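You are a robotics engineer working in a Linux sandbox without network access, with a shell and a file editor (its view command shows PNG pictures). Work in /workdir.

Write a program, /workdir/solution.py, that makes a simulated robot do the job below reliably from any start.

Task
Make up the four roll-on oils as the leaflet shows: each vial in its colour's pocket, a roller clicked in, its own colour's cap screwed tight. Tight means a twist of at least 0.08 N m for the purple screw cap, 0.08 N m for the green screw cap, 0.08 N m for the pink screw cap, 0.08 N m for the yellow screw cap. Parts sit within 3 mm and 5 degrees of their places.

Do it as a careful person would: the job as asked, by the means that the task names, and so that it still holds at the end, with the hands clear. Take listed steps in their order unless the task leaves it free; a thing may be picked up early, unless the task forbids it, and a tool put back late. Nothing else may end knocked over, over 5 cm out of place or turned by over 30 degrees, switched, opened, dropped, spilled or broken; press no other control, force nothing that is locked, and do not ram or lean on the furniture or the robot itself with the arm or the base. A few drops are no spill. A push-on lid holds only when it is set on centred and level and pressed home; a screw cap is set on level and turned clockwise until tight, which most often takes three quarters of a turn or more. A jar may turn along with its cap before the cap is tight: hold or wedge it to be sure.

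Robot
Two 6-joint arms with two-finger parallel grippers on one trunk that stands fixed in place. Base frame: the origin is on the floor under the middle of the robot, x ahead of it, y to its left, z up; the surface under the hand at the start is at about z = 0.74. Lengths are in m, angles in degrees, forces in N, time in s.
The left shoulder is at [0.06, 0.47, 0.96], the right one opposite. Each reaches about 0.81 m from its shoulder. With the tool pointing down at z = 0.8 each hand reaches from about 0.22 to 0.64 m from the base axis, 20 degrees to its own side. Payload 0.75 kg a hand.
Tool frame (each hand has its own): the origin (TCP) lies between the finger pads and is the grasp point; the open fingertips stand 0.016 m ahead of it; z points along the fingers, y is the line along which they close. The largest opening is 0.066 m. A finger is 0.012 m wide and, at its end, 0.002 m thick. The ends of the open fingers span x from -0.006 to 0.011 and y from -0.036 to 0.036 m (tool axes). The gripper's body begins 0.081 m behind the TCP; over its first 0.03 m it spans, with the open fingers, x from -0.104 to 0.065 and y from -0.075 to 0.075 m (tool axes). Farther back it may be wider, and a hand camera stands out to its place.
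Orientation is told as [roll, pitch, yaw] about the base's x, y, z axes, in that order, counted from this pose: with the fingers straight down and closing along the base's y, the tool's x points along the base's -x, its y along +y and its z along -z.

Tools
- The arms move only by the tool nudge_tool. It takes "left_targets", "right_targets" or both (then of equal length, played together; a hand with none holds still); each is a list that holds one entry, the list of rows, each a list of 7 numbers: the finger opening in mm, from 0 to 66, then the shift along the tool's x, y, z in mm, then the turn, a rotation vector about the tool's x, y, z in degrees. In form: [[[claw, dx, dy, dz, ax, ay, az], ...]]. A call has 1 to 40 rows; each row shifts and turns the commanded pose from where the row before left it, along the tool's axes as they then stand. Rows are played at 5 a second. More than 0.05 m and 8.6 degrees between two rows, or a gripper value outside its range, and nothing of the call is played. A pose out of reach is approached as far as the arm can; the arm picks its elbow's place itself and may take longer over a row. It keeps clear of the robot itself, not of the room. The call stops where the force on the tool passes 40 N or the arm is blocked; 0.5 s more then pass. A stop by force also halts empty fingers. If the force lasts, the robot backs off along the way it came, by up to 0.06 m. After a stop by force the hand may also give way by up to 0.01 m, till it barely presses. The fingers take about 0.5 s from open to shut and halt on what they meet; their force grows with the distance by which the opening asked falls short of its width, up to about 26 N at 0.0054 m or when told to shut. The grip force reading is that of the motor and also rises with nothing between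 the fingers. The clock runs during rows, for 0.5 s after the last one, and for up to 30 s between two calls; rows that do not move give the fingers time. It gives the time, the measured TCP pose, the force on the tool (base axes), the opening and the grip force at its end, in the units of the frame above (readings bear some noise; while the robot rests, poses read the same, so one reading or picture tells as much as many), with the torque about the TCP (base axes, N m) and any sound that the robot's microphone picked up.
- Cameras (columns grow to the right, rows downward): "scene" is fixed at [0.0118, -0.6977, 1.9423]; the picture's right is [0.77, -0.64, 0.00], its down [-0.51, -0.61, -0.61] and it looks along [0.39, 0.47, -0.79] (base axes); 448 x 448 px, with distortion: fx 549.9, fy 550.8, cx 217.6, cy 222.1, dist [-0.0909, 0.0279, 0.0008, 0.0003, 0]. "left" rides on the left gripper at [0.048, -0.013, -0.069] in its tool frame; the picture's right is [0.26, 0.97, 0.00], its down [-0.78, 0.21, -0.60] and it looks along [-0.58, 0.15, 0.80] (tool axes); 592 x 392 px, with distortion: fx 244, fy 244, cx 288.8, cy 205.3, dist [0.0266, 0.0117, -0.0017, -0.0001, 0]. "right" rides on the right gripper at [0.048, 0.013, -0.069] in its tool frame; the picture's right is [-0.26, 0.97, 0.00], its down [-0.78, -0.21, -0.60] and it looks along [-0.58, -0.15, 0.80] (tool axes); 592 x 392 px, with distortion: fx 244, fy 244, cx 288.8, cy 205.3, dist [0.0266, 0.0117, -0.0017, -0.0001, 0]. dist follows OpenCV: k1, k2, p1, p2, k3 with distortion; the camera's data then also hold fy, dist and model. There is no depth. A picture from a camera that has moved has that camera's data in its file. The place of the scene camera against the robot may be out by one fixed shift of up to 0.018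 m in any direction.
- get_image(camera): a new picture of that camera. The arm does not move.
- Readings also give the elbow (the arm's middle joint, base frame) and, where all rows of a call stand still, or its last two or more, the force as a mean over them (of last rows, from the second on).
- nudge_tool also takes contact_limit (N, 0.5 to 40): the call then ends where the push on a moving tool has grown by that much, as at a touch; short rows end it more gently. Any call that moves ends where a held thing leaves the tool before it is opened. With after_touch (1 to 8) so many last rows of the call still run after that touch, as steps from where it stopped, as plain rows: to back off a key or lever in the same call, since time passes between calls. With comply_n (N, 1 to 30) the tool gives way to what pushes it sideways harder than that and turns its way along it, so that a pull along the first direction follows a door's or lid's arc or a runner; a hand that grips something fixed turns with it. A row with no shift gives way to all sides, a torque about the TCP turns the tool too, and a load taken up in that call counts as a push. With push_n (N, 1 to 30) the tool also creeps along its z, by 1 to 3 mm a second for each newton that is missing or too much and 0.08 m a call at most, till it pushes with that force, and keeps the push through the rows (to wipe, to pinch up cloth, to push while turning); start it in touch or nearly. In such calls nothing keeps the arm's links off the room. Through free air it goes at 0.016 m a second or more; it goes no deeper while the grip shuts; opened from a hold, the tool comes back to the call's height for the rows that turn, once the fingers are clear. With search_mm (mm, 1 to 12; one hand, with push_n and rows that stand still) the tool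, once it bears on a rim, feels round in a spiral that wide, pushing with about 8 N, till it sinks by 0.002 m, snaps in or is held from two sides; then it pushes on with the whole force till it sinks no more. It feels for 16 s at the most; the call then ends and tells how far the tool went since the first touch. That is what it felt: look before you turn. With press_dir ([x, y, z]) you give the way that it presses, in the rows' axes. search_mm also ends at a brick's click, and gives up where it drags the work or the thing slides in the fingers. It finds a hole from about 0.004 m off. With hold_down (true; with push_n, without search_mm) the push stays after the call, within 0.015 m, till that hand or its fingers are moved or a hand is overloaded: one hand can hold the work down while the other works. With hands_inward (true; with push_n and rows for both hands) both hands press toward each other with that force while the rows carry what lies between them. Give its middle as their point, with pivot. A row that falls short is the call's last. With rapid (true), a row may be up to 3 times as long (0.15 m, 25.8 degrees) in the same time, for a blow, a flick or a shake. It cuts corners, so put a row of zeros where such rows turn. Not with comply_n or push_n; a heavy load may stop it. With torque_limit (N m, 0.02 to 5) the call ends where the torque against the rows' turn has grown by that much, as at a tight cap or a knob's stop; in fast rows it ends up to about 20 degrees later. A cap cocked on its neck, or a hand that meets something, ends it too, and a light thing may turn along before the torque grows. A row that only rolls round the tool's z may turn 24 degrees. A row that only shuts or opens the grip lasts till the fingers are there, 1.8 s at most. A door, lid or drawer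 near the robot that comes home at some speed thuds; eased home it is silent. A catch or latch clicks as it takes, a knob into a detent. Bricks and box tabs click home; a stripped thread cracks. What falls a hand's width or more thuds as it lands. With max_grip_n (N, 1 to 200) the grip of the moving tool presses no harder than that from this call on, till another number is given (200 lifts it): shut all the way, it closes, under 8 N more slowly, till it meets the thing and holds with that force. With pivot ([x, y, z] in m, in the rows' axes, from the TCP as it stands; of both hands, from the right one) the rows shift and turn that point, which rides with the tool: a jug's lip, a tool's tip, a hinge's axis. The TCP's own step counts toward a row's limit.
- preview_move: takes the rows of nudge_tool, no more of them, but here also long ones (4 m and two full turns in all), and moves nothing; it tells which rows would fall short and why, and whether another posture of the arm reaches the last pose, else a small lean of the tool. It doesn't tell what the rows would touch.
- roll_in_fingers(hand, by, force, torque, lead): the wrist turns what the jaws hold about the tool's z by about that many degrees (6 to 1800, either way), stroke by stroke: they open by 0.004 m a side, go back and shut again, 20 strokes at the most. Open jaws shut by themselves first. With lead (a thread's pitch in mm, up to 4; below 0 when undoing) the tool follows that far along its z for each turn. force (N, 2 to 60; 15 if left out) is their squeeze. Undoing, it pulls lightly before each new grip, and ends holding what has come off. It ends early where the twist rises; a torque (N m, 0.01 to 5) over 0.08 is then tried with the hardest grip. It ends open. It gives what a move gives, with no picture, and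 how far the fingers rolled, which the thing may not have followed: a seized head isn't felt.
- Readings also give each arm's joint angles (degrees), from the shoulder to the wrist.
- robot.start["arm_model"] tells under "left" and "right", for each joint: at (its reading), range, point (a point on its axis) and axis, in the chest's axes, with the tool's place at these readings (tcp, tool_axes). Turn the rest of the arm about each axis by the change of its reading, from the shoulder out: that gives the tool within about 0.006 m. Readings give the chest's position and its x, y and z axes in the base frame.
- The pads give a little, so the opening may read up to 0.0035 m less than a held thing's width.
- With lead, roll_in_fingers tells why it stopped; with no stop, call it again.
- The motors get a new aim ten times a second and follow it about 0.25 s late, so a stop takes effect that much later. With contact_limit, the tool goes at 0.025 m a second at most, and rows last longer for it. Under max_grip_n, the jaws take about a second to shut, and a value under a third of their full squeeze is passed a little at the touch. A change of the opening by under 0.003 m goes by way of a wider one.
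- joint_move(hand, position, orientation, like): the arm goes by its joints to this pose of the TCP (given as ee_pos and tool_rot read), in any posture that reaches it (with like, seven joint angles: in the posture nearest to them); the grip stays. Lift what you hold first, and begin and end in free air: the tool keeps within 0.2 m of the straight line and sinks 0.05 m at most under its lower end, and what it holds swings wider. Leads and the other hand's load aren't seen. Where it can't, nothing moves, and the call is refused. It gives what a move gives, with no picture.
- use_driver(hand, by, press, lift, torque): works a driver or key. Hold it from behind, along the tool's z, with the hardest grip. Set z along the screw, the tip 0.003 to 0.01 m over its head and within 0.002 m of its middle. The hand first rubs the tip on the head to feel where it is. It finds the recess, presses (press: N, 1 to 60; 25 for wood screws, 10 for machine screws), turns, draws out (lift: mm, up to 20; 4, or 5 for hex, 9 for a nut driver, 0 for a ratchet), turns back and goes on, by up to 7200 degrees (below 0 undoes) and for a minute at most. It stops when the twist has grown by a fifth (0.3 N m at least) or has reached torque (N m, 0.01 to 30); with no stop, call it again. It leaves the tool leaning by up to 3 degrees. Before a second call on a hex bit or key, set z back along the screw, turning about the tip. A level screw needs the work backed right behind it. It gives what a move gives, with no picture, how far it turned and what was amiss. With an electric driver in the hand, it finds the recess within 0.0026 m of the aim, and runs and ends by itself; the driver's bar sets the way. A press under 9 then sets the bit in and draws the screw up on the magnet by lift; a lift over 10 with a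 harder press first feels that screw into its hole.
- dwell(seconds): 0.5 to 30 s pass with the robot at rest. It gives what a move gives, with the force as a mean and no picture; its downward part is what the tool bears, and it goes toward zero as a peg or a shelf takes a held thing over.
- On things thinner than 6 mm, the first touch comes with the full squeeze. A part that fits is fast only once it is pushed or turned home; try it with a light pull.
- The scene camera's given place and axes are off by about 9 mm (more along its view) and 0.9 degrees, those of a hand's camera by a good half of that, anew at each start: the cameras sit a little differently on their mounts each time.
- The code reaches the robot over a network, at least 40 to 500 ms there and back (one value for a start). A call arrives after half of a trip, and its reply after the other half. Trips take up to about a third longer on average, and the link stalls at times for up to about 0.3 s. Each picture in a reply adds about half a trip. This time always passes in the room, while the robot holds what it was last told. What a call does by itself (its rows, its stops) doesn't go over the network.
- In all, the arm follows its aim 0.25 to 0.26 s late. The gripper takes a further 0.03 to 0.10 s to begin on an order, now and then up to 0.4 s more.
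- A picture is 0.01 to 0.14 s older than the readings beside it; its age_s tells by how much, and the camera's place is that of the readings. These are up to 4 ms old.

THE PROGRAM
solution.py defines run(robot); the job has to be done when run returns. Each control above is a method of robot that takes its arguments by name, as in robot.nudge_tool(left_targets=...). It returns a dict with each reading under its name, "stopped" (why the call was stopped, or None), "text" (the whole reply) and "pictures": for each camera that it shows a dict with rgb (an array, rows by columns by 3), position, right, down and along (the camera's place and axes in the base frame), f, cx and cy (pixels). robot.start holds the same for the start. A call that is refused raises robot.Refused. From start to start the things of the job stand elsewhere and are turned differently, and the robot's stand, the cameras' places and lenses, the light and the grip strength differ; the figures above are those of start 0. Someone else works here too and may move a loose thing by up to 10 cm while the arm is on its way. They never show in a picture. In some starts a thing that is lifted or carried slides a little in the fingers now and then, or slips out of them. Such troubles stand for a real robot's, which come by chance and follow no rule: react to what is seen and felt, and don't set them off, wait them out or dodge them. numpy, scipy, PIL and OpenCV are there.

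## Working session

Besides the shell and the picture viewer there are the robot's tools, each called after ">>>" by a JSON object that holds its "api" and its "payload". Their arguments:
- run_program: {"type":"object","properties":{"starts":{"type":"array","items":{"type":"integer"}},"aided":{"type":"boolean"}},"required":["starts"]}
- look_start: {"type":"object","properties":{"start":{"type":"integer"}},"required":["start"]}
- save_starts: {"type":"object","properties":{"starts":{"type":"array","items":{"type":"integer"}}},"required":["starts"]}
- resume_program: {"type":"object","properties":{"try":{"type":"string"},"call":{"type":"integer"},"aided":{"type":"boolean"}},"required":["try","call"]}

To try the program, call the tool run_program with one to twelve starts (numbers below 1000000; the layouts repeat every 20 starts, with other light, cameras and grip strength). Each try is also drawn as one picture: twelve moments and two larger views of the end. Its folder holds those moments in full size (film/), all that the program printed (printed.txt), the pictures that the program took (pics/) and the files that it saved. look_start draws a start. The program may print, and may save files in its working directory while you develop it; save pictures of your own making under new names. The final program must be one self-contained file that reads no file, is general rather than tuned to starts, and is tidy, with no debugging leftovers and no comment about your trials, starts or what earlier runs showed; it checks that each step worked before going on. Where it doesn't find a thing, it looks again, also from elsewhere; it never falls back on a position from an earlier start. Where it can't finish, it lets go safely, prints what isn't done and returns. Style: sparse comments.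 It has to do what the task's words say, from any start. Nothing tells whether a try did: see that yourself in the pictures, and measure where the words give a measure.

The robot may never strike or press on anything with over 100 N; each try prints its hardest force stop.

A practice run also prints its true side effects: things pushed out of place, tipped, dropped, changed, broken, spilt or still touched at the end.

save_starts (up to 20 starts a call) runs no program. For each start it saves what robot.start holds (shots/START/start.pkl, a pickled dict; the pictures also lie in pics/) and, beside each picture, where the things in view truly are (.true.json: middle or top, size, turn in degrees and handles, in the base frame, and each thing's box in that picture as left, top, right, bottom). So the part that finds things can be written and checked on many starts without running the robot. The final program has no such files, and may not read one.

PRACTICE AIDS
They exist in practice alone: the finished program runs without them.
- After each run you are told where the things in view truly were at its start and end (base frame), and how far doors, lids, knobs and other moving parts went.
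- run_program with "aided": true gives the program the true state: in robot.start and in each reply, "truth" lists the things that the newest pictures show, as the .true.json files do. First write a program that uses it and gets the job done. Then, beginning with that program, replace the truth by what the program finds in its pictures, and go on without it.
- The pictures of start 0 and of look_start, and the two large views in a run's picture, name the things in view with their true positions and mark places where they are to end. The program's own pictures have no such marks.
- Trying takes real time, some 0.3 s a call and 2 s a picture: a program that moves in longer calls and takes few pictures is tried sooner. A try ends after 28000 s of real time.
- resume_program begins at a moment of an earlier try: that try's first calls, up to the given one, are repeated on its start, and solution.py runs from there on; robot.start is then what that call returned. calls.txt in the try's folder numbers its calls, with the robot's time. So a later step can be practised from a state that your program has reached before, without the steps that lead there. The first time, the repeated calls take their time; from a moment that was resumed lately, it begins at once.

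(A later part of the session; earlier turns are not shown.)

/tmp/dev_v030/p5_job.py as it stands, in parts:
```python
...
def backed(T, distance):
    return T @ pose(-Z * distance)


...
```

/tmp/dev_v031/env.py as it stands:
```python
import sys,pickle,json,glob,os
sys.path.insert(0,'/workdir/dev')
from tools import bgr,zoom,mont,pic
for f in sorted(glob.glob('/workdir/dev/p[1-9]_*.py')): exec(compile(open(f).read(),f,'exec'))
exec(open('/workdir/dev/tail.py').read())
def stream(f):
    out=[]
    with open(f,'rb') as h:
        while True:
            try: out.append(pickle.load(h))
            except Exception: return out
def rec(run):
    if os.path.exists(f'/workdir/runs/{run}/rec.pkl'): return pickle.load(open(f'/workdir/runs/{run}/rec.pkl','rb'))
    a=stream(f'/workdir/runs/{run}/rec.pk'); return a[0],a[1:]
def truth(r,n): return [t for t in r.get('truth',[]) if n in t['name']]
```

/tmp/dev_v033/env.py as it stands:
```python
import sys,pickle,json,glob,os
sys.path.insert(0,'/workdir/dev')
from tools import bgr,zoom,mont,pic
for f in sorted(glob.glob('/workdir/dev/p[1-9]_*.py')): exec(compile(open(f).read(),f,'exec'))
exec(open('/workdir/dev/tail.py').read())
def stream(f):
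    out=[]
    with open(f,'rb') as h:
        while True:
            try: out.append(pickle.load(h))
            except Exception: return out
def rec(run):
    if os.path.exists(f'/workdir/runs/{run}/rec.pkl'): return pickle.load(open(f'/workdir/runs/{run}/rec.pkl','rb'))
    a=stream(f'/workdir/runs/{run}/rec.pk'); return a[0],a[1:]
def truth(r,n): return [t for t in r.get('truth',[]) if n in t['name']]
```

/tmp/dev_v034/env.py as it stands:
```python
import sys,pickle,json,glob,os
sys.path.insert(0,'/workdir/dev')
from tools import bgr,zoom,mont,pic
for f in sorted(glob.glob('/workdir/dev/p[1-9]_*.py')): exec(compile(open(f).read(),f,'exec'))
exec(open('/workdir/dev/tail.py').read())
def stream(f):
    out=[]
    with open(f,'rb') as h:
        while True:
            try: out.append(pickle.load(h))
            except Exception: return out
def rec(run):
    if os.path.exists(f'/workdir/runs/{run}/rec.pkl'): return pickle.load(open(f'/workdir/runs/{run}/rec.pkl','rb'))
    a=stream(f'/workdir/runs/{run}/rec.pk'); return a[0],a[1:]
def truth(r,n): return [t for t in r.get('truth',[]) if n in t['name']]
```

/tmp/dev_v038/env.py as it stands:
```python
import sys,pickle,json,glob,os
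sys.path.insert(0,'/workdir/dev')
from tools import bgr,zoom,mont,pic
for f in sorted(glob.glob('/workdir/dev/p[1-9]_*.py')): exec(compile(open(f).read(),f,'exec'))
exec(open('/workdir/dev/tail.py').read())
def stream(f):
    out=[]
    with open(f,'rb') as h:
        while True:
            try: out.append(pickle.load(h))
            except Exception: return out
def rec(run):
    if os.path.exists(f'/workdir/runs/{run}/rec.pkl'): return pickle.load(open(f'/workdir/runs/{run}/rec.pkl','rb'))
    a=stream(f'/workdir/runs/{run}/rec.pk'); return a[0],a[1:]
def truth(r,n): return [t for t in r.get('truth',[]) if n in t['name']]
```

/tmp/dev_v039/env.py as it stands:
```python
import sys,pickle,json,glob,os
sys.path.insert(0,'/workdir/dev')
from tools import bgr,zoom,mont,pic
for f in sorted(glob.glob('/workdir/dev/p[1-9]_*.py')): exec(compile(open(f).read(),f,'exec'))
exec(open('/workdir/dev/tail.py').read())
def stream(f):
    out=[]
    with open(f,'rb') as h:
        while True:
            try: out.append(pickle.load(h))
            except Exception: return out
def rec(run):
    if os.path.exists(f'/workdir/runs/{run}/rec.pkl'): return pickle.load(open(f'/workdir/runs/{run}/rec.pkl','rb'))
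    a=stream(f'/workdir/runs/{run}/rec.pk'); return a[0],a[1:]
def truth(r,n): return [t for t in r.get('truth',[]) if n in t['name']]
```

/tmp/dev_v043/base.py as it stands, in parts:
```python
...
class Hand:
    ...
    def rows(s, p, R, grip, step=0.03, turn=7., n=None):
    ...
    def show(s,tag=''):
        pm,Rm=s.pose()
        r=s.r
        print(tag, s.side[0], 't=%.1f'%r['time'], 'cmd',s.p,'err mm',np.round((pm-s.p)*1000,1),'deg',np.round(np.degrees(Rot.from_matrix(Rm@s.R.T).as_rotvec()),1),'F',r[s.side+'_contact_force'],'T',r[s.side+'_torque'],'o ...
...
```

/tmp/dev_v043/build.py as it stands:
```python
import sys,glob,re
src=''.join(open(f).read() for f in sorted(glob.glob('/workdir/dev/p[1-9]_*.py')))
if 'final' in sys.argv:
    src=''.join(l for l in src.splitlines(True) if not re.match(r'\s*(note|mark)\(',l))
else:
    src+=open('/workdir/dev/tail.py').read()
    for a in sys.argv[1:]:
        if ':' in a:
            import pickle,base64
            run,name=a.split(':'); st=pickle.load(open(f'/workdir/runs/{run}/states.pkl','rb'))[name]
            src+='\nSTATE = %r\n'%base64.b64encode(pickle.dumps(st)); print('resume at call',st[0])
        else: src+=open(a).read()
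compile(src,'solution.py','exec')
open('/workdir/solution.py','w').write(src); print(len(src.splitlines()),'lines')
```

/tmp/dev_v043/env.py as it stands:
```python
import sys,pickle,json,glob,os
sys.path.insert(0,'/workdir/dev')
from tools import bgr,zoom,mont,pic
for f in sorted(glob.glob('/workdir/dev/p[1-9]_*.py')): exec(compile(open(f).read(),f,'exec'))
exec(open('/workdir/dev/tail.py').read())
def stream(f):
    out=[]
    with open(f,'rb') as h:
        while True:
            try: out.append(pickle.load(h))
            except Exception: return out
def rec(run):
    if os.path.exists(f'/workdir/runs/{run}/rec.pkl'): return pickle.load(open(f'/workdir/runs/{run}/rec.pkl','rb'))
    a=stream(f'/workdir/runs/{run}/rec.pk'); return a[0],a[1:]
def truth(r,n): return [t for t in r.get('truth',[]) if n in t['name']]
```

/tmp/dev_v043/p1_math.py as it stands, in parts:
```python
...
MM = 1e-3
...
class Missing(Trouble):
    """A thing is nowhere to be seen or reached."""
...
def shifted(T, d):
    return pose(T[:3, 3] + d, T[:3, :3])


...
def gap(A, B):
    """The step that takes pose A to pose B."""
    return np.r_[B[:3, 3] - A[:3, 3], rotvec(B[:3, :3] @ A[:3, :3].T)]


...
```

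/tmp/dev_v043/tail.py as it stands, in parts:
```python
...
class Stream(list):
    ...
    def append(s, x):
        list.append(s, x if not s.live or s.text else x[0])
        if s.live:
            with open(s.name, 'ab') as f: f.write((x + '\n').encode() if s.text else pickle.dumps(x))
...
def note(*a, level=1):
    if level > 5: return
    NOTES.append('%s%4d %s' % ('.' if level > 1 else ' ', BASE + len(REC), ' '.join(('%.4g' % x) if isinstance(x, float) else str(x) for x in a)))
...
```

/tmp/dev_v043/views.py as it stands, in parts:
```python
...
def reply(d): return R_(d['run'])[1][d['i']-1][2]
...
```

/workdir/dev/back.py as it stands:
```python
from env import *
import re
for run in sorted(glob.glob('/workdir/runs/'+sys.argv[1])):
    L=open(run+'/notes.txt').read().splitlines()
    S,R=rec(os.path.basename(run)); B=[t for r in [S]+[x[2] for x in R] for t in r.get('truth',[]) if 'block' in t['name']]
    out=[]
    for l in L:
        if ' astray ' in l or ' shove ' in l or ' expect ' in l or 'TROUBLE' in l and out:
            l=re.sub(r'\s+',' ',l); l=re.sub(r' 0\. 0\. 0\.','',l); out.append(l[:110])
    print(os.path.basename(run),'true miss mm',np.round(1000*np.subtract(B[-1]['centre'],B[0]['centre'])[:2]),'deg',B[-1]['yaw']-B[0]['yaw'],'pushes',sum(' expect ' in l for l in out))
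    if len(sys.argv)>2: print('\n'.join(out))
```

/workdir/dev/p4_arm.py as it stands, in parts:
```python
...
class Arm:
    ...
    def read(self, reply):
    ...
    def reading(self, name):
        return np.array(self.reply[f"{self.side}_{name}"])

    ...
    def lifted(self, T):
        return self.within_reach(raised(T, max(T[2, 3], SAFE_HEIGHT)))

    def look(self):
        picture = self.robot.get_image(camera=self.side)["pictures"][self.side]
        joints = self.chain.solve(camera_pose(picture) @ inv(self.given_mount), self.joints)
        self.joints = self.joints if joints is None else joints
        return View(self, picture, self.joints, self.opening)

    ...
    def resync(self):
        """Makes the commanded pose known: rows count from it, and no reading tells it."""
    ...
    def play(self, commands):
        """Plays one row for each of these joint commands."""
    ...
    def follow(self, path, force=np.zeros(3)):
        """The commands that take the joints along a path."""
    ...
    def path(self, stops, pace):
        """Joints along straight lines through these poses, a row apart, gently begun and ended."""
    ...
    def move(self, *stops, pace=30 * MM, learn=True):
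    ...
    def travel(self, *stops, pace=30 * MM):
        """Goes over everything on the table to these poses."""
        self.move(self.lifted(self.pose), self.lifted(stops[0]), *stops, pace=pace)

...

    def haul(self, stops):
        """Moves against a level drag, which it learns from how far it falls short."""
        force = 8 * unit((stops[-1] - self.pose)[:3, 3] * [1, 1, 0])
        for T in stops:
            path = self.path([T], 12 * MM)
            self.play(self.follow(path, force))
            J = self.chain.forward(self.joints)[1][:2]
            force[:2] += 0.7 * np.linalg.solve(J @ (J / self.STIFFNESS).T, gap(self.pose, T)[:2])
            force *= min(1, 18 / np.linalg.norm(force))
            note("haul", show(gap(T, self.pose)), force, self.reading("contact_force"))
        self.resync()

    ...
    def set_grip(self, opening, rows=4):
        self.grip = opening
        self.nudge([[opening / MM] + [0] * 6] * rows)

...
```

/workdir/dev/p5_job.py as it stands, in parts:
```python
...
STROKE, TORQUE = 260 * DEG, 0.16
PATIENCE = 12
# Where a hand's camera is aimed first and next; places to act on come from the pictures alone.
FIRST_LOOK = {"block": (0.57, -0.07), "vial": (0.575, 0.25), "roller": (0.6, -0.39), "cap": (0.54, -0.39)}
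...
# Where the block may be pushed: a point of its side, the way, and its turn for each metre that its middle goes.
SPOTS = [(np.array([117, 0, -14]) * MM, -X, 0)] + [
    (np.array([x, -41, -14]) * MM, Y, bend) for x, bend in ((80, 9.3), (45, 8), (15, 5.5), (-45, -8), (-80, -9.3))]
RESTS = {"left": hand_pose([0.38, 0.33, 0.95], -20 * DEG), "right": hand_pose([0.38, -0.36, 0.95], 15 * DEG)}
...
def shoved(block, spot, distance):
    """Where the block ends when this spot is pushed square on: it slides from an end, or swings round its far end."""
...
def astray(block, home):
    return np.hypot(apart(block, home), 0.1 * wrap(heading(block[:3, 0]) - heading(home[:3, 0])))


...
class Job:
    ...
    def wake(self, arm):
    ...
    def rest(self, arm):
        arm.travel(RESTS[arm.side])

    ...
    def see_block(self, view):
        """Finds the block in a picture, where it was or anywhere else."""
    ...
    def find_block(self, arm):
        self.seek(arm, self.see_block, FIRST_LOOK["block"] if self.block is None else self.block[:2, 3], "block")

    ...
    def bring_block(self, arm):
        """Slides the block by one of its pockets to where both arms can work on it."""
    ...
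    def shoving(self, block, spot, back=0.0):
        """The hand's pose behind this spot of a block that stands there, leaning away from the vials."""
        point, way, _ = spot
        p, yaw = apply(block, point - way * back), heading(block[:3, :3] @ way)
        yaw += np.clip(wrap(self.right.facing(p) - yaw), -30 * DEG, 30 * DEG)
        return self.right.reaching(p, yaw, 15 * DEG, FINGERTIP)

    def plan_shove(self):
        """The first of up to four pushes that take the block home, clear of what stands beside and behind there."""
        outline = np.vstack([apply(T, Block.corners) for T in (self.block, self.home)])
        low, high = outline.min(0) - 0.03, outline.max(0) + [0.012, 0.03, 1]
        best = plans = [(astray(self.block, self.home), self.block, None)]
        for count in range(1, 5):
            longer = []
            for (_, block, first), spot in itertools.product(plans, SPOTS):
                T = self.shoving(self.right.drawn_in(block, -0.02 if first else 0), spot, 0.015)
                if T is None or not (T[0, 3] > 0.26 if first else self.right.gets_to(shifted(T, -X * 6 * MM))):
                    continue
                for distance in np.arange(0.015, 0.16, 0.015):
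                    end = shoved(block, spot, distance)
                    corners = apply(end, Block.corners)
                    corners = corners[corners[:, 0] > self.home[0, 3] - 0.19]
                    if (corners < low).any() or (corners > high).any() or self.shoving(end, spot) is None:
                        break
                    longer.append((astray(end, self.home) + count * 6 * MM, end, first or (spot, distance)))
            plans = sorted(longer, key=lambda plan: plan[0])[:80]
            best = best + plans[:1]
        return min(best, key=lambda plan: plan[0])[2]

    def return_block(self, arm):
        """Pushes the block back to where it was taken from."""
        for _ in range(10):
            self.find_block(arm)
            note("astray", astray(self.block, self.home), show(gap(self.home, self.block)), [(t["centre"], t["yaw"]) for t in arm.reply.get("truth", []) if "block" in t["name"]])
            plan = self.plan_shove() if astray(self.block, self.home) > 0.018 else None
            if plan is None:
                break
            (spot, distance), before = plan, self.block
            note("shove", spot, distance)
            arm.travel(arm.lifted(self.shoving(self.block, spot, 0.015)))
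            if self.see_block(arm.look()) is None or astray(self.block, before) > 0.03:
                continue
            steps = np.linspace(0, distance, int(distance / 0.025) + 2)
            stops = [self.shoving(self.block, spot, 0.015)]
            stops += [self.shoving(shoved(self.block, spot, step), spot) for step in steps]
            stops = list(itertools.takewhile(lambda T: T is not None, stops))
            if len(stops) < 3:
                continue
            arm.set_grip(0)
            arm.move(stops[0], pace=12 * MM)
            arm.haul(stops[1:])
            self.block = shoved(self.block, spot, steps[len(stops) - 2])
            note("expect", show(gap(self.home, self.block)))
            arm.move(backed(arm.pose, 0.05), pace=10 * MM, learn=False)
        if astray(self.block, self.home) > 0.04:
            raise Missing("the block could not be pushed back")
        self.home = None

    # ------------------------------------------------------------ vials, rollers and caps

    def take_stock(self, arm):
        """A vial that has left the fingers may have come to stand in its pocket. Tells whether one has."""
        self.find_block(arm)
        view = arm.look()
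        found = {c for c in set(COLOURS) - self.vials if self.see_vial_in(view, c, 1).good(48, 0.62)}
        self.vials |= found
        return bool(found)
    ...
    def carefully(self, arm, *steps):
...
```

```bash
cd /workdir/dev && python3 back.py '049*' v; python3 ends.py '049*'
```

```text
049_start180 true miss mm [-17.  -4.] deg 6.0 pushes 4
 611 astray 0.2596 [-248.06 -49.03 -33.61] [([0.318, -0.072, 0.754], -143.0)]
 617 shove (array([ 0.01, -0.04, -0.01]), array([0., 1., 0.]), 5.5) 0.045
 625 expect [-223.5 -78.04 -20.33]
 628 astray 0.2372 [-222.86 -76.51 -15.77] [([0.346, -0.101, 0.754], -125.0)]
 634 shove (array([ 0.12, 0. , -0.01]), array([-1., -0., -0.]), 0) 0.12
 645 expect [-148.09 16.46 -15.96]
 648 astray 0.1544 [-150.61 18.26 -16.49] [([0.418, -0.005, 0.754], -126.0)]
 652 shove (array([ 0.04, -0.04, -0.01]), array([0., 1., 0.]), 8) 0.135
 664 expect [-57.59 -8.8 28.97]
 667 astray 0.08199 [-60.41 -5.76 31.59] [([0.508, -0.027, 0.754], -78.0)]
 673 shove (array([-0.04, -0.04, -0.01]), array([0., 1., 0.]), -8) 0.075
 682 expect [-5.34 -9.19 6.26]
 685 astray 0.01128 [-8. -4.85 3.61] [([0.56, -0.025, 0.754], -106.0)]
049_start183 true miss mm [-1. -3.] deg 3.0 pushes 4
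 637 astray 0.2841 [-254.02 -48.98 -67.22] [([0.324, -0.07, 0.754], -154.0)]
 642 shove (array([ 0.04, -0.04, -0.01]), array([0., 1., 0.]), 8) 0.105
 653 expect [-201.92 -101.71 -31.92]
 656 astray 0.2366 [-206.85 -102.47 -29.79] [([0.374, -0.125, 0.754], -115.0)]
 662 shove (array([ 0.12, 0. , -0.01]), array([-1., -0., -0.]), 0) 0.12
 673 expect [-150.39 2.72 -29.87]
 676 astray 0.1628 [-154.3 4.35 -29.65] [([0.427, -0.017, 0.754], -115.0)]
 681 shove (array([ 0.01, -0.04, -0.01]), array([0., 1., 0.]), 5.5) 0.15
 694 expect [-18. -8.68 13.87]
 697 astray 0.03456 [-16.75 -9.9 16.36] [([0.562, -0.031, 0.754], -70.0)]
 703 shove (array([-0.08, -0.04, -0.01]), array([0., 1., 0.]), -9.3) 0.045
 711 expect [ 6.46 -5.51 2.93]
 714 astray 0.008479 [ 5.08 -3.07 3.47] [([0.584, -0.025, 0.754], -83.0)]
049_start186 true miss mm [-86.   3.] deg 10.0 pushes 3
 612 astray 0.2205 [-185.38 -45.29 -63.3 ] [([0.331, -0.077, 0.754], -147.0)]
 618 shove (array([ 0.04, -0.04, -0.01]), array([0., 1., 0.]), 8) 0.045
 626 expect [-164.68 -67.12 -47.94]
 629 astray 0.1965 [-165.01 -68.72 -46.71] [([0.353, -0.102, 0.754], -130.0)]
 635 shove (array([ 0.12, 0. , -0.01]), array([-1., -0., -0.]), 0) 0.135
 643 TROUBLE return_block the right arm was stopped: stopped in row 4 (right hand): the force on the tool pass
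 649 astray 0.1595 [-133.24 -32.61 -46.63] [([0.385, -0.065, 0.754], -130.0)]
 655 shove (array([ 0.12, 0. , -0.01]), array([-1., -0., -0.]), 0) 0.075
 664 expect [-83.05 23.8 -46.5 ]
 667 astray 0.1202 [-85.43 23.18 -46.58] [([0.432, -0.008, 0.754], -130.0)]
 671 shove (array([ 0.08, -0.04, -0.01]), array([0., 1., 0.]), 9.3) 0.15
 681 TROUBLE return_block the right arm was stopped: stopped in row 5 (right hand): the force on the tool pass
 687 astray 0.04546 [-36.79 -2.3 -15.25] [([0.482, -0.033, 0.754], -99.0)]
 693 shove (array([ 0.04, -0.04, -0.01]), array([0., 1., 0.]), 8) 0.045
 701 expect [-4.41 -3.37 -0.07]
 704 astray 0.004524 [-4.1 -1.3 -0.8] [([0.515, -0.031, 0.754], -85.0)]
049_start196 true miss mm [-11.   2.] deg -1.0 pushes 4
 643 astray 0.276 [-252.04 41.08 -60.01] [([0.331, -0.08, 0.754], -149.0)]
 649 shove (array([ 0.04, -0.04, -0.01]), array([0., 1., 0.]), 8) 0.15
 662 expect [-163.22 -13.16 -9.68]
 665 astray 0.1676 [-166.51 -14.96 -6.74] [([0.419, -0.138, 0.754], -94.0)]
 671 shove (array([ 0.01, -0.04, -0.01]), array([0., 1., 0.]), 5.5) 0.09
 681 expect [-83.87 -3.58 18.79]
 684 astray 0.08178 [-79.4 -17.71 4.8 ] [([0.506, -0.141, 0.754], -82.0)]
 690 shove (array([ 0.04, -0.04, -0.01]), array([0., 1., 0.]), 8) 0.045
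 698 expect [-46.35 -9.95 19.99]
 701 astray 0.06068 [-47.5 -10.39 20.8 ] [([0.539, -0.133, 0.754], -66.0)]
 707 shove (array([-0.04, -0.04, -0.01]), array([0., 1., 0.]), -8) 0.06
 716 expect [-3.64 -0.38 0.46]
 719 astray 0.00952 [-8.91 2.93 -0.95] [([0.579, -0.121, 0.754], -88.0)]
start180 pu d1.1 y0 t0 r39 c40|gr d0.3 y0 t0 r39 c40|pi d0.3 y0 t0 r39 c40|ye d0.6 y0 t0 r39 c40 {'snap': 4} T 1 R 0
start183 pu d1.2 y0 t0 r39 c40|gr d0.7 y0 t0 r39 c40|pi d0.9 y0 t0 r39 c40|ye d1.4 y0 t0 r39 c40 {'snap': 4} T 0 R 0
start186 pu d1.1 y0 t0 r39 c40|gr d0.9 y0 t0 r39 c40|pi d0.4 y0 t0 r39 c40|ye d1.0 y0 t0 r39 c40 {'snap': 4} T 2 R 0
start196 pu d0.8 y0 t0 r39 c40|gr d1.3 y0 t0 r39 c40|pi d1.2 y0 t0 r39 c40|ye d1.1 y0 t0 r39 c40 {'snap': 4} T 0 R 0
```

```bash
cd /workdir && grep -n "block at\|drag\|MOVED" runs/049_start186/notes.txt | head; awk '$1>=635 && $1<=684 || $2>=635 && $2<=684 && $1=="."' runs/049_start186/notes.txt | grep -v "   block" | cut -c1-200; cd dev; python3 - <<'E'
from env import *
S,R=rec('049_start186')
last=None
for i,(n,kw,r) in enumerate(R[:45]):
    b=[(t['centre'],t['yaw']) for t in r.get('truth',[]) if 'block' in t['name']]
    if b and b!=last: print(i+1,n,b); last=b
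for i in list(range(638,645))+list(range(674,683)):
    n,kw,r=R[i]
    if 'right_ee_pos' in r: print(i+1,n,r['right_ee_pos'],r['right_tool_rot'],r['right_contact_force'],r['right_joint angles'],[(t['centre'],t['yaw']) for t in r.get('truth',[]) if 'block' in t['name']])
E
```

```text
13:   17 block at [ 0.6  -0.04] -91.82 spare -0.165
14:   17 drag 0.02917 yellow [ 0.27 -0.1   0.77]
25:   23 block at [ 0.53 -0.04] -83.11 spare -0.1275
26:   23 drag 0.03801 yellow [ 0.27 -0.13  0.77]
44:   41 block at [ 0.34 -0.08] -147.2 spare 0.03361
45:   41 drag 0.03991 yellow [ 0.26 -0.12  0.77]
  635 shove (array([ 0.12,  0.  , -0.01]), array([-1., -0., -0.]), 0) 0.135
. 636 move right miss [ 1.74  0.85  0.56  0.14 -0.24  0.09] [ 0.12 -0.11  0.21  0.06  0.17  0.18] [-0.    0.08  0.07 -0.08 -0.07 -0.01]
  637    calibrate right miss [ 0.13 -0.12  0.11] sd [1.69 0.4  0.38] [0.35 0.12 0.13] offsets [ 0.    0.15  0.1  -2.45 -0.06  3.59]
. 639 move right miss [-0.44 -0.43 -0.2  -0.28 -0.04 -0.03] [-0.16 -0.01  0.01  1.13 -0.19 -1.24] [ 0.03  0.05  0.13 -0.06 -0.02  0.04]
  640 haul [-0.37  0.17  2.6   0.19  0.12  0.16] [5.58 5.85 0.  ] [-12.5 -16.4  15.5]
  641 haul [ 1.17  1.56  2.52  0.3  -0.07  0.05] [4.75 4.7  0.  ] [-10.8 -10.8  11.4]
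  642 haul [-0.19  0.24  2.65  0.24 -0.14  0.12] [4.87 4.53 0.  ] [-10.6 -11.6  12.7]
  643 STOPPED right stopped in row 4 (right hand): the force on the tool passed its limit at 40 N (the readings are from after the stop); the commanded pose is now the measured one 
  643 TROUBLE return_block the right arm was stopped: stopped in row 4 (right hand): the force on the tool passed its limit at 40 N (the readings are from after the stop); the commanded pose is now th
. 646 move right miss [-0.52  1.42  2.69  0.45 -0.16  0.25] [-0.09  0.37  0.03 -0.29  0.06  0.32] [0. 0. 0. 0. 0. 0.]
  646 checkpoint ('return_block646', 646)
. 648 move right miss [ 0.36 -0.39  2.17 -0.05  0.23 -0.23] [ 0.12  0.07  0.37 -0.15 -0.63 -0.05] [0. 0. 0. 0. 0. 0.]
  649    calibrate right miss [-0.54 -0.06  0.06] sd [1.58 0.46 0.45] [0.35 0.13 0.13] offsets [ 0.    0.22  0.07 -2.44 -0.02  3.58]
  649 astray 0.1595 [-133.24  -32.61    0.      0.      0.    -46.63] [([0.385, -0.065, 0.754], -130.0)]
  655 shove (array([ 0.12,  0.  , -0.01]), array([-1., -0., -0.]), 0) 0.075
. 656 move right miss [ 1.16  0.58  3.5   0.31 -0.52  0.03] [-0.02  0.45  0.09  0.3   0.03 -0.16] [ 0.03  0.02  0.09 -0.04 -0.15 -0.01]
  657    calibrate right miss [ 0.49 -0.15 -0.02] sd [1.64 0.38 0.37] [0.35 0.13 0.14] offsets [ 0.    0.22 -0.05 -2.51  0.14  3.44]
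. 659 move right miss [-0.75 -0.66 -1.4  -0.29  0.01  0.07] [-0.12 -0.18 -0.05  0.6   0.   -0.58] [ 0.02  0.15  0.12  0.05 -0.14 -0.06]
  660 haul [ 0.81 -0.01  2.51  0.21  0.02 -0.11] [4.7  6.01 0.  ] [-12.5 -14.5  11.1]
  661 haul [ 0.98  2.65  2.53  0.31 -0.19 -0.2 ] [3.83 4.07 0.  ] [-10.3 -13.4   8.3]
  662 haul [-1.46  0.28  2.46  0.01 -0.09 -0.2 ] [4.68 4.07 0.  ] [-10.  -11.3   9.4]
  663 haul [-1.59 -0.11  2.66 -0.08 -0.04 -0.2 ] [5.64 4.42 0.  ] [-11.7 -12.6   9.5]
  664 expect [-83.05  23.8    0.     0.     0.   -46.5 ]
. 665 move right miss [ 0.56  1.55  1.9   0.22 -0.02  0.1 ] [-0.01  0.08  0.3  -0.25 -0.19  0.26] [0. 0. 0. 0. 0. 0.]
. 666 move right miss [0.38 0.94 0.82 0.01 0.05 0.14] [-0.01 -0.18  0.46 -0.08 -0.31  0.16] [0. 0. 0. 0. 0. 0.]
  667    calibrate right miss [-0.32 -0.03  0.04] sd [1.99 0.56 0.56] [0.38 0.13 0.13] offsets [ 0.    0.26 -0.06 -2.5   0.17  3.43]
  667 astray 0.1202 [-85.43  23.18   0.     0.     0.   -46.58] [([0.432, -0.008, 0.754], -130.0)]
  671 shove (array([ 0.08, -0.04, -0.01]), array([0., 1., 0.]), 9.3) 0.15
. 672 move right miss [ 0.11 -0.5   2.37  0.25  0.1  -0.19] [ 0.11  0.32 -0.06 -0.23 -0.09  0.01] [-0.   -0.05  0.14 -0.02 -0.09  0.05]
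  673    calibrate right miss [-0.06  0.36  0.4 ] sd [2.37 0.66 0.63] [0.33 0.15 0.17] offsets [ 0.    0.19 -0.08 -2.02  0.07  3.24]
. 675 move right miss [ 0.11  0.06  0.2  -0.14  0.18 -0.09] [ 0.04 -0.11  0.3  -0.21 -0.37  0.17] [ 0.03  0.04  0.12 -0.09 -0.12  0.05]
  676 haul [ 3.22 -0.57  2.13  0.09 -0.62  0.14] [ 5.27 -4.57 -0.  ] [-3.6  6.6 -0.7]
  677 haul [-0.31  3.57  4.89  0.35 -0.35  0.13] [ 4.55 -6.94 -0.  ] [-4.8  8.1  2.3]
  678 haul [ 3.72 -1.46  6.05  0.52 -0.59 -0.18] [ 2.71 -6.9  -0.  ] [-1.2  8.4  1.5]
  679 haul [-13.58  10.96   5.04   0.63  -0.     1.06] [  8.12 -10.77  -0.  ] [-19.    4.2  21.4]
  680 haul [10.32 -9.46  2.28 -0.31 -0.37 -0.71] [ 3.83 -7.62 -0.  ] [-13.6  -4.3  11.9]
  681 STOPPED right stopped in row 5 (right hand): the force on the tool passed its limit at 40 N (the readings are from after the stop); the commanded pose is now the measured one 
  681 TROUBLE return_block the right arm was stopped: stopped in row 5 (right hand): the force on the tool passed its limit at 40 N (the readings are from after the stop); the commanded pose is now th
. 684 move right miss [-1.01  0.77  2.92  0.17 -0.08  0.1 ] [-0.13  0.35  0.   -0.08 -0.17  0.03] [0. 0. 0. 0. 0. 0.]
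  684 checkpoint ('return_block684', 684)
1 joint_move [([0.601, -0.034, 0.754], -95.0)]
18 nudge_tool [([0.523, -0.03, 0.754], -84.0)]
29 nudge_tool [([0.503, -0.032, 0.754], -96.0)]
30 nudge_tool [([0.484, -0.035, 0.754], -107.0)]
31 nudge_tool [([0.462, -0.039, 0.754], -117.0)]
32 nudge_tool [([0.436, -0.048, 0.754], -127.0)]
33 nudge_tool [([0.403, -0.058, 0.754], -135.0)]
34 nudge_tool [([0.366, -0.069, 0.754], -142.0)]
35 nudge_tool [([0.332, -0.077, 0.754], -147.0)]
36 nudge_tool [([0.331, -0.077, 0.754], -147.0)]
639 nudge_tool [0.2686, -0.2081, 0.7704] [0.0, -15.0, 52.4] [0.4, -1.0, -1.2] [51.3, 17.0, 0.0, 135.5, 1.3, 12.6, -2.4] [([0.353, -0.102, 0.754], -130.0)]
640 nudge_tool [0.2784, -0.196, 0.7733] [0.5, -15.3, 52.4] [-12.5, -16.4, 15.5] [51.0, 18.1, 0.0, 132.4, 3.4, 14.4, -4.7] [([0.353, -0.102, 0.754], -130.0)]
641 nudge_tool [0.2945, -0.1775, 0.7733] [0.5, -15.5, 52.2] [-10.8, -10.8, 11.4] [50.8, 20.7, 0.0, 127.1, 3.1, 16.7, -4.4] [([0.369, -0.083, 0.754], -130.0)]
642 nudge_tool [0.3077, -0.1617, 0.7735] [0.5, -15.5, 52.2] [-10.6, -11.6, 12.7] [50.8, 23.0, 0.0, 122.5, 2.7, 19.1, -3.9] [([0.382, -0.068, 0.754], -130.0)]
643 nudge_tool [0.31, -0.159, 0.7737] [0.5, -14.7, 52.0] [1.6, 1.5, -0.7] [50.8, 23.5, 0.0, 121.0, 2.2, 20.8, -3.2] [([0.385, -0.065, 0.754], -130.0)]
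644 joint_move [0.3099, -0.1591, 0.7737] [0.5, -14.7, 52.0] [0.3, -1.0, -1.6] [50.8, 23.5, 0.0, 121.1, 2.2, 20.8, -3.2] [([0.385, -0.065, 0.754], -130.0)]
645 joint_move [0.31, -0.159, 0.7738] [0.5, -14.8, 52.0] [-1.1, 0.8, 0.3] [50.8, 23.5, 0.0, 121.0, 2.2, 20.8, -3.2] [([0.385, -0.065, 0.754], -130.0)]
675 nudge_tool [0.3352, -0.0373, 0.7696] [-0.3, -13.3, -8.9] [0.2, -0.2, -0.4] [62.5, 43.9, 0.0, 80.9, -16.1, 52.4, 80.9] [([0.432, -0.008, 0.754], -130.0)]
676 nudge_tool [0.3498, -0.0477, 0.7715] [0.1, -14.1, -8.8] [-3.6, 6.6, -0.7] [60.6, 43.0, 0.0, 82.4, -17.0, 50.7, 79.7] [([0.434, -0.01, 0.754], -129.0)]
677 nudge_tool [0.3607, -0.0603, 0.7744] [0.5, -14.0, -2.4] [-4.8, 8.1, 2.3] [58.4, 40.8, 0.0, 86.0, -16.4, 46.9, 71.2] [([0.441, -0.015, 0.754], -124.0)]
678 nudge_tool [0.3811, -0.0803, 0.7757] [0.8, -14.5, 3.7] [-1.2, 8.4, 1.5] [54.7, 39.0, 0.0, 89.5, -15.8, 42.7, 61.7] [([0.454, -0.023, 0.754], -116.0)]
679 nudge_tool [0.3816, -0.081, 0.7749] [1.1, -14.2, 11.4] [-19.0, 4.2, 21.4] [53.8, 38.3, 0.0, 90.9, -13.5, 40.3, 51.7] [([0.454, -0.023, 0.754], -115.0)]
680 nudge_tool [0.4249, -0.1121, 0.7723] [0.2, -14.6, 16.4] [-13.6, -4.3, 11.9] [47.3, 39.0, 0.0, 90.4, -11.7, 38.5, 39.3] [([0.481, -0.033, 0.754], -99.0)]
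681 nudge_tool [0.426, -0.1125, 0.7724] [0.1, -14.1, 20.1] [-1.5, -0.9, 1.2] [46.7, 39.0, 0.0, 90.2, -9.9, 38.6, 33.7] [([0.482, -0.033, 0.754], -99.0)]
682 joint_move [0.4253, -0.1122, 0.7728] [0.0, -13.9, 20.1] [-0.5, -0.3, 0.9] [46.8, 39.0, 0.0, 90.1, -9.8, 38.9, 33.7] [([0.482, -0.033, 0.754], -99.0)]
683 joint_move [0.4256, -0.1117, 0.7729] [0.1, -14.0, 20.1] [0.4, 1.3, -0.7] [46.8, 39.0, 0.0, 90.1, -9.8, 38.7, 33.6] [([0.482, -0.033, 0.754], -99.0)]
```

```bash
cd /workdir && python3 - <<'E'
p='/workdir/dev/p4_arm.py'; s=open(p).read()
s=s.replace('''    def haul(self, stops):
        """Moves against a level drag, which it learns from how far it falls short."""''','''    def haul(self, stops, lift=0.0):
        """Moves against a level drag, which it learns from how far it falls short. That share of it goes upward."""''')
s=s.replace("self.play(self.follow(path, force))\n            J =","self.play(self.follow(path, force + Z * lift * np.linalg.norm(force)))\n            J =")
open(p,'w').write(s)
p='/workdir/dev/p5_job.py'; s=open(p).read()
s=s.replace("arm.haul(stops[1:])","arm.haul(stops[1:], LIFT)")
s=s.replace("PATIENCE = 12","PATIENCE = 12\nLIFT = 0.5")
s=s.replace("0, -14]) * MM","0, -17]) * MM").replace("-41, -14]) * MM","-41, -17]) * MM")
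open(p,'w').write(s)
E
cat > dev/x45.py <<'E'


def experiment(robot):
    global LIFT
    job = Job(robot)
    job.left.resync()
    job.rest(job.left)
    arm = job.right
    arm.resync()
    job.wake(arm)
    for LIFT in (0.0, 0.6, 1.2):
        job.find_block(arm)
        job.bring_block(arm)
        note("lift", LIFT)
        for _ in range(3):
            try:
                job.return_block(arm)
                break
            except Trouble as trouble:
                note("TROUBLE", trouble)
                job.carefully(arm, job.withdraw)
    job.rest(arm)
E
python3 dev/build.py dev/x45.py
cat > dev/hauls.py <<'E'
from env import *
import re
for run in sorted(glob.glob('/workdir/runs/'+sys.argv[1])):
    on=False; lift=None; rows=[]
    print(os.path.basename(run))
    for l in open(run+'/notes.txt'):
        w=l.split()
        if w[1]=='lift': print(' lift',w[2])
        if w[1]=='shove': on=True; rows=[]; name=re.findall(r'\[ ?(-?[\d.]+)',l)[0]+' '+w[-1]
        if w[1]=='haul' and on: rows.append([float(x) for x in re.findall(r'-?\d+\.?\d*',l)[1:]])
        if w[1] in('expect','TROUBLE') and on:
            on=False; a=np.array(rows or [[0]*12]); print('   %-12s'%name,'z',a[:,2].round(0).astype(int).tolist(),'F',np.linalg.norm(a[:,6:8],axis=1).round(0).astype(int).tolist(),'worst %.0f'%np.linalg.norm(a[:,:2],axis=1).max(),'Fz',a[:,11].round(0).astype(int).tolist(),'STOP' if w[1]=='TROUBLE' else '')
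E
```

```text
1638 lines
```

>>> {"api": "run_program", "payload": {"starts": [186,166], "aided": true}}

```text
start 186: the program ran to its end; ended at 1121 s after 639 calls; force stops 0; side effects: none; picture: runs/050_start186/film.png
truly, at the start (base frame, m): slate filling block middle [0.601, -0.034, 0.754], turned -95.0 degrees; lavender oil vial middle [0.617, 0.193, 0.784], turned -90.0 degrees; mint oil vial middle [0.537, 0.283, 0.784], turned -90.0 degrees; rose oil vial middle [0.617, 0.283, 0.784], turned -90.0 degrees; lemon oil vial middle [0.537, 0.193, 0.784], turned -90.0 degrees; roller ball middle [0.633, -0.322, 0.764], turned -98.0 degrees; purple screw cap middle [0.539, -0.411, 0.763], turned -98.0 degrees; roller ball middle [0.626, -0.372, 0.764], turned -98.0 degrees; green screw cap middle [0.554, -0.308, 0.763], turned -98.0 degrees; roller ball middle [0.619, -0.422, 0.764], turned -98.0 degrees; pink screw cap middle [0.532, -0.463, 0.763], turned -98.0 degrees; roller ball middle [0.612, -0.471, 0.764], turned -98.0 degrees; yellow screw cap middle [0.547, -0.36, 0.763], turned -98.0 degrees; roller board middle [0.573, -0.39, 0.751], turned -98.0 degrees; oil bottle board middle [0.567, 0.238, 0.744], turned -90.0 degrees
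truly, at the end (base frame, m): slate filling block middle [0.485, -0.014, 0.754], turned -121.0 degrees; lavender oil vial middle [0.617, 0.193, 0.784], turned -90.0 degrees; mint oil vial middle [0.537, 0.283, 0.784], turned -90.0 degrees; rose oil vial middle [0.617, 0.283, 0.784], turned -90.0 degrees; lemon oil vial middle [0.537, 0.193, 0.784], turned -90.0 degrees; roller ball middle [0.633, -0.322, 0.764], turned -98.0 degrees; purple screw cap middle [0.539, -0.411, 0.763], turned -98.0 degrees; roller ball middle [0.626, -0.372, 0.764], turned -98.0 degrees; green screw cap middle [0.554, -0.308, 0.763], turned -98.0 degrees; roller ball middle [0.619, -0.422, 0.764], turned -98.0 degrees; pink screw cap middle [0.532, -0.463, 0.763], turned -98.0 degrees; roller ball middle [0.612, -0.471, 0.764], turned -98.0 degrees; yellow screw cap middle [0.547, -0.36, 0.763], turned -98.0 degrees; roller board middle [0.573, -0.39, 0.751], turned -98.0 degrees; oil bottle board middle [0.567, 0.238, 0.744], turned -90.0 degrees

start 166: the program ran to its end; ended at 867 s after 479 calls; force stops 3, the hardest at 40 N; side effects: none; picture: runs/050_start166/film.png
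truly, at the start (base frame, m): slate filling block middle [0.601, -0.034, 0.754], turned -95.0 degrees; lavender oil vial middle [0.617, 0.193, 0.784], turned -90.0 degrees; mint oil vial middle [0.537, 0.283, 0.784], turned -90.0 degrees; rose oil vial middle [0.617, 0.283, 0.784], turned -90.0 degrees; lemon oil vial middle [0.537, 0.193, 0.784], turned -90.0 degrees; roller ball middle [0.633, -0.322, 0.764], turned -98.0 degrees; purple screw cap middle [0.539, -0.411, 0.763], turned -98.0 degrees; roller ball middle [0.626, -0.372, 0.764], turned -98.0 degrees; green screw cap middle [0.554, -0.308, 0.763], turned -98.0 degrees; roller ball middle [0.619, -0.422, 0.764], turned -98.0 degrees; pink screw cap middle [0.532, -0.463, 0.763], turned -98.0 degrees; roller ball middle [0.612, -0.471, 0.764], turned -98.0 degrees; yellow screw cap middle [0.547, -0.36, 0.763], turned -98.0 degrees; roller board middle [0.573, -0.39, 0.751], turned -98.0 degrees; oil bottle board middle [0.567, 0.238, 0.744], turned -90.0 degrees
truly, at the end (base frame, m): slate filling block middle [0.418, -0.05, 0.754], turned -130.0 degrees; lavender oil vial middle [0.617, 0.193, 0.784], turned -90.0 degrees; mint oil vial middle [0.537, 0.283, 0.784], turned -90.0 degrees; rose oil vial middle [0.617, 0.283, 0.784], turned -90.0 degrees; lemon oil vial middle [0.537, 0.193, 0.784], turned -90.0 degrees; roller ball middle [0.633, -0.322, 0.764], turned -98.0 degrees; purple screw cap middle [0.539, -0.411, 0.763], turned -98.0 degrees; roller ball middle [0.626, -0.372, 0.764], turned -98.0 degrees; green screw cap middle [0.554, -0.308, 0.763], turned -98.0 degrees; roller ball middle [0.619, -0.422, 0.764], turned -98.0 degrees; pink screw cap middle [0.532, -0.463, 0.763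], turned -98.0 degrees; roller ball middle [0.612, -0.471, 0.764], turned -98.0 degrees; yellow screw cap middle [0.547, -0.36, 0.763], turned -98.0 degrees; oil bottle board middle [0.567, 0.238, 0.744], turned -90.0 degrees; roller board middle [0.573, -0.39, 0.751], turned -98.0 degrees
```

```bash
cd /workdir/dev && python3 hauls.py '050*'; python3 hauls.py '049*'
```

```text
050_start166
 lift 0
   0.04 0.09    z [-2, 1, 2, 3, 3] F [6, 6, 7, 8, 9] worst 3 Fz [-2, -2, 0, 1, 3] 
   0.12 0.12    z [3, 3, 3, 2, 2, 2] F [6, 5, 5, 5, 5, 5] worst 3 Fz [6, 8, 9, 10, 8, 6] 
   0.04 0.15    z [2, 3, 5, 4, 4, 2, 2, 2] F [7, 5, 5, 8, 8, 6, 4, 3] worst 10 Fz [0, -2, 0, 10, 9, 7, 11, 6] 
   -0.04 0.06   z [6, 6, 2, 0] F [5, 4, 3, 4] worst 6 Fz [4, 11, 1, 1] 
 lift 0.6
   0.04 0.075   z [4, 7, 9, 9] F [8, 10, 13, 16] worst 6 Fz [-2, -1, 2, 3] 
   0.12 0.15    z [4, 1, 1, 1, 2, 2, 3, 3] F [5, 4, 4, 4, 4, 4, 4, 4] worst 5 Fz [3, 3, 3, 4, 3, 2, 2, 3] 
   0.01 0.135   z [6, 8, 9, 10, 10, 9, 10] F [7, 7, 10, 15, 13, 11, 8] worst 16 Fz [-4, -2, 1, 15, 3, 6, 7] 
   0.12 0.03    z [10, 9, 10] F [5, 6, 8] worst 6 Fz [1, 7, 11] 
 lift 1.2
   0.04 0.075   z [10, 19, 18, 18] F [10, 16, 18, 18] worst 8 Fz [-3, 4, 4, 21] 
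   0.04 0.075   z [8, 19, 19, 18] F [10, 16, 18, 18] worst 9 Fz [-2, 5, 5, 20] 
   0.01 0.075   z [8, 19, 17, 18] F [10, 16, 18, 18] worst 9 Fz [-3, 4, 2, 18] 
   0.04 0.06    z [9, 19, 19, 18] F [10, 17, 18, 18] worst 12 Fz [-2, 6, 1, 17] 
   0.01 0.06    z [10, 19, 18, 17] F [10, 15, 18, 18] worst 8 Fz [-3, 4, 17, 13] 
   0.01 0.06    z [9, 19, 18, 16] F [10, 15, 18, 18] worst 10 Fz [-3, 5, 17, 15] 
   0.01 0.06    z [10, 19, 18, 17] F [10, 16, 18, 18] worst 10 Fz [-3, 4, 18, 15] 
   0.04 0.06    z [9, 12, 19, 18] F [9, 13, 18, 18] worst 12 Fz [0, -1, 8, 20] 
   0.08 0.03    z [5, 9, 9] F [10, 6, 10] worst 7 Fz [12, -1, 18] 
   0.12 0.15    z [7] F [2] worst 8 Fz [1] STOP
   0.12 0.135   z [7, 5] F [2, 1] worst 8 Fz [2, 16] STOP
   0.12 0.105   z [9, 5, 5] F [2, 2, 2] worst 8 Fz [1, 13, 10] STOP
050_start186
 lift 0
   0.04 0.105   z [-2, 0, 2, 3, 4, 4] F [7, 6, 6, 7, 10, 10] worst 6 Fz [-1, -1, 2, 2, 5, 2] 
   0.12 0.12    z [5, 5, 6, 5, 5, 5] F [8, 7, 5, 5, 4, 4] worst 3 Fz [18, 9, 12, 16, 16, 10] 
   0.04 0.15    z [1, 2, 3, 3, 4, 4, 4, 4] F [9, 6, 5, 7, 6, 5, 4, 3] worst 7 Fz [3, -2, -2, 12, 6, 7, 6, 8] 
   -0.08 0.075  z [7, 1, 0, 1] F [4, 4, 4, 3] worst 8 Fz [1, 6, 1, 2] 
 lift 0.6
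   0.04 0.075   z [2, 6, 9, 9] F [8, 10, 13, 14] worst 5 Fz [-3, 0, 3, 4] 
   0.12 0.15    z [5, 5, 4, 5, 5, 4, 4, 4] F [6, 5, 3, 3, 2, 2, 1, 1] worst 3 Fz [9, 11, 14, 15, 14, 15, 14, 17] 
   0.04 0.15    z [8, 9, 9, 8, 8, 9, 9, 8] F [7, 7, 8, 12, 9, 7, 6, 6] worst 16 Fz [-1, 0, 1, 17, 3, 8, 9, 7] 
   -0.08 0.045  z [12, 1, 1] F [3, 3, 4] worst 8 Fz [1, 1, 2] 
 lift 1.2
   0.04 0.105   z [11, 18, 18, 18, 18, 9] F [10, 16, 18, 18, 18, 16] worst 12 Fz [-2, 5, 4, 19, 20, 0] 
   0.04 0.105   z [9, 18, 18, 18, 18, 8] F [11, 17, 18, 18, 18, 16] worst 10 Fz [-2, 4, 2, 20, 19, 1] 
   0.04 0.06    z [9, 18, 18, 18] F [12, 18, 18, 18] worst 10 Fz [-3, 4, 3, 18] 
   0.04 0.09    z [9, 18, 18, 18, 18] F [9, 15, 18, 18, 18] worst 11 Fz [-2, 6, 5, 19, 19] 
   0.04 0.09    z [11, 18, 18, 18, 9] F [10, 15, 18, 18, 16] worst 9 Fz [-3, 6, 5, 18, 1] 
   0.04 0.09    z [11, 18, 18, 18, 9] F [10, 15, 18, 18, 17] worst 8 Fz [-3, 5, 5, 18, 2] 
   0.01 0.075   z [11, 18, 17, 18] F [10, 14, 17, 18] worst 9 Fz [-2, 3, 4, 19] 
   0.01 0.075   z [9, 18, 17, 18] F [10, 15, 18, 18] worst 9 Fz [-4, 4, 3, 18] 
   0.01 0.075   z [9, 18, 16, 14] F [9, 15, 16, 18] worst 14 Fz [-3, 6, 2, 15] 
   0.04 0.06    z [8, 9, 18, 18] F [10, 12, 17, 18] worst 9 Fz [-1, -1, 9, 20] 
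   0.01 0.06    z [11, 18, 18, 16] F [10, 14, 18, 18] worst 9 Fz [-3, 5, 16, 18] 
   0.01 0.06    z [9, 18, 18, 16] F [9, 13, 18, 18] worst 11 Fz [-2, 1, 17, 17] 
   0.12 0.135   z [7, 5, 4, 4, 4, 4, 4] F [2, 3, 3, 2, 2, 3, 3] worst 8 Fz [0, 16, 18, 13, 14, 8, 5] 
   0.12 0.03    z [15, 5, 5] F [0, 2, 3] worst 9 Fz [1, 14, 6] 
   0.04 0.15    z [20, 19, 18, 18, 19, 26, 26, 29] F [10, 13, 17, 18, 18, 18, 18, 18] worst 23 Fz [-1, 0, 9, 7, 0, 1, 1, 0] 
   0.04 0.045   z [18, 18, 20] F [10, 15, 18] worst 19 Fz [-2, -2, -1] 
   0.04 0.045   z [18, 18, 24] F [10, 17, 18] worst 22 Fz [-1, 0, -1] 
   0.04 0.06    z [19, 19, 22, 18] F [9, 15, 18, 18] worst 21 Fz [-2, 0, -2, 8] 
   0.08 0.045   z [14, 18, 18] F [11, 14, 18] worst 11 Fz [-2, 1, 10] 
   0.08 0.15    z [19, 18, 18, 10, 14, 23, 23, 25] F [8, 14, 18, 18, 18, 18, 18, 18] worst 20 Fz [0, 2, 12, 1, 4, 1, 1, 0] 
049_start180
   0.01 0.045   z [-2, -1, 0] F [7, 7, 7] worst 1 Fz [-4, -3, -2] 
   0.12 0.12    z [2, 2, 2, 2, 2, 2] F [9, 9, 8, 8, 8, 9] worst 2 Fz [15, 6, 6, 7, 7, 5] 
   0.04 0.135   z [2, 4, 4, 5, 5, 3, 4] F [7, 6, 6, 12, 9, 6, 5] worst 20 Fz [-3, -1, -1, 20, 5, 8, 8] 
   -0.04 0.075  z [5, 4, 0, 5] F [7, 5, 7, 5] worst 6 Fz [5, 3, 1, 1] 
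049_start183
   0.04 0.105   z [0, 2, 3, 3, 4, 5] F [6, 8, 10, 10, 10, 9] worst 4 Fz [-4, 0, 0, 0, 5, 2] 
   0.12 0.12    z [4, 4, 4, 4, 4, 4] F [9, 7, 6, 6, 6, 7] worst 3 Fz [20, 11, 13, 12, 10, 9] 
   0.01 0.15    z [1, 2, 3, 3, 4, 4, 4, 4] F [8, 5, 7, 6, 8, 7, 5, 5] worst 8 Fz [0, -2, 1, 4, 18, 6, 6, 8] 
   -0.08 0.045  z [4, 4, 0] F [6, 4, 5] worst 4 Fz [1, 2, 2] 
049_start186
   0.04 0.045   z [0, 1, 2] F [7, 7, 7] worst 2 Fz [-3, -2, -1] 
   0.12 0.135   z [3, 3, 3] F [8, 7, 7] worst 2 Fz [16, 11, 13] STOP
   0.12 0.075   z [3, 3, 2, 3] F [8, 6, 6, 7] worst 3 Fz [11, 8, 9, 10] 
   0.08 0.15    z [2, 5, 6, 5, 2] F [7, 8, 7, 13, 9] worst 17 Fz [-1, 2, 2, 21, 12] STOP
   0.04 0.045   z [3, 4, 4] F [6, 5, 5] worst 7 Fz [3, 4, 6] 
049_start196
   0.04 0.15    z [0, 1, 2, 2, 4, 4, 3, 3] F [7, 7, 7, 8, 9, 8, 14, 11] worst 11 Fz [-2, 0, -1, 0, 3, 2, 22, 9] 
   0.01 0.09    z [5, 5, 6, 6, 7] F [6, 9, 9, 8, 7] worst 8 Fz [9, 10, 8, 14, 11] 
   0.04 0.045   z [5, 5, 2] F [7, 7, 5] worst 4 Fz [4, 5, 2] 
   -0.04 0.06   z [5, 5, 6, 6] F [6, 5, 4, 4] worst 3 Fz [2, 4, 6, 7] 
```

```bash
cd /workdir && python3 - <<'E'
p='/workdir/dev/p4_arm.py'; s=open(p).read()
s=s.replace('''    def haul(self, stops, lift=0.0):
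        """Moves against a level drag, which it learns from how far it falls short. That share of it goes upward."""''','''    def haul(self, stops):
        """Moves against a level drag, which it learns from how far it falls short."""''')
s=s.replace("self.follow(path, force + Z * lift * np.linalg.norm(force))","self.follow(path, force)")
open(p,'w').write(s)
p='/workdir/dev/p5_job.py'; s=open(p).read()
s=s.replace("PATIENCE = 12\nLIFT = 0.5","PATIENCE = 12")
s=s.replace("[117, 0, -17]","[112, 0, -20]").replace("[x, -41, -17]","[x, -36, -20]")
s=s.replace("spot, 0.015)","spot, 0.02)")
a=s.index("    def return_block"); b=s.index("    # ------------------------------------------------------------ vials, rollers")
s=s[:a]+'''    def shove(self, arm, spot, distance):
        """Pushes in short strokes that rise. In a level one the soft arm would bear down on the block and jam it."""
        blocks = [shoved(self.block, spot, step) for step in np.linspace(0, distance, int(distance / 0.025) + 2)]
        arm.set_grip(0)
        for before, after in zip(blocks, blocks[1:]):
            stops = self.shoving(before, spot, 0.02), self.shoving(before, spot, 0.007), self.shoving(after, spot)
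            if any(T is None for T in stops):
                break
            arm.move(stops[0], pace=10 * MM)
            arm.move(stops[1], shifted(stops[2], Z * 0.011), pace=7 * MM, learn=False)
            note("haul", show(gap(shifted(stops[2], Z * 0.011), arm.pose)), np.zeros(3), arm.reading("contact_force"))
            self.block = after
        note("expect", show(gap(self.home, self.block)))
        arm.move(backed(arm.pose, 0.05), pace=10 * MM, learn=False)

    def return_block(self, arm):
        """Pushes the block back to where it was taken from."""
        for _ in range(10):
            self.find_block(arm)
            note("astray", astray(self.block, self.home), show(gap(self.home, self.block)), [(t["centre"], t["yaw"]) for t in arm.reply.get("truth", []) if "block" in t["name"]])
            plan = self.plan_shove() if astray(self.block, self.home) > 0.018 else None
            if plan is None:
                break
            note("shove", *plan)
            before = self.block
            arm.travel(arm.lifted(self.shoving(before, plan[0], 0.02)))
            if self.see_block(arm.look()) is not None and astray(self.block, before) < 0.03:
                self.shove(arm, *plan)
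        if astray(self.block, self.home) > 0.04:
            raise Missing("the block could not be pushed back")
        self.home = None

'''+s[b:]
open(p,'w').write(s)
p='/workdir/dev/x45.py'; s=open(p).read()
s=s.replace("(0.0, 0.6, 1.2)","(0, 0)")
open(p,'w').write(s)
p='/workdir/dev/hauls.py'; s=open(p).read()
s=s.replace("'F',np.linalg.norm(a[:,6:8],axis=1).round(0).astype(int).tolist(),'worst %.0f'%np.linalg.norm(a[:,:2],axis=1).max()","'short',np.linalg.norm(a[:,:2],axis=1).round(0).astype(int).tolist(),'F',np.linalg.norm(a[:,9:11],axis=1).round(0).astype(int).tolist()")
open(p,'w').write(s)
E
python3 dev/build.py dev/x45.py
```

```text
1640 lines
```

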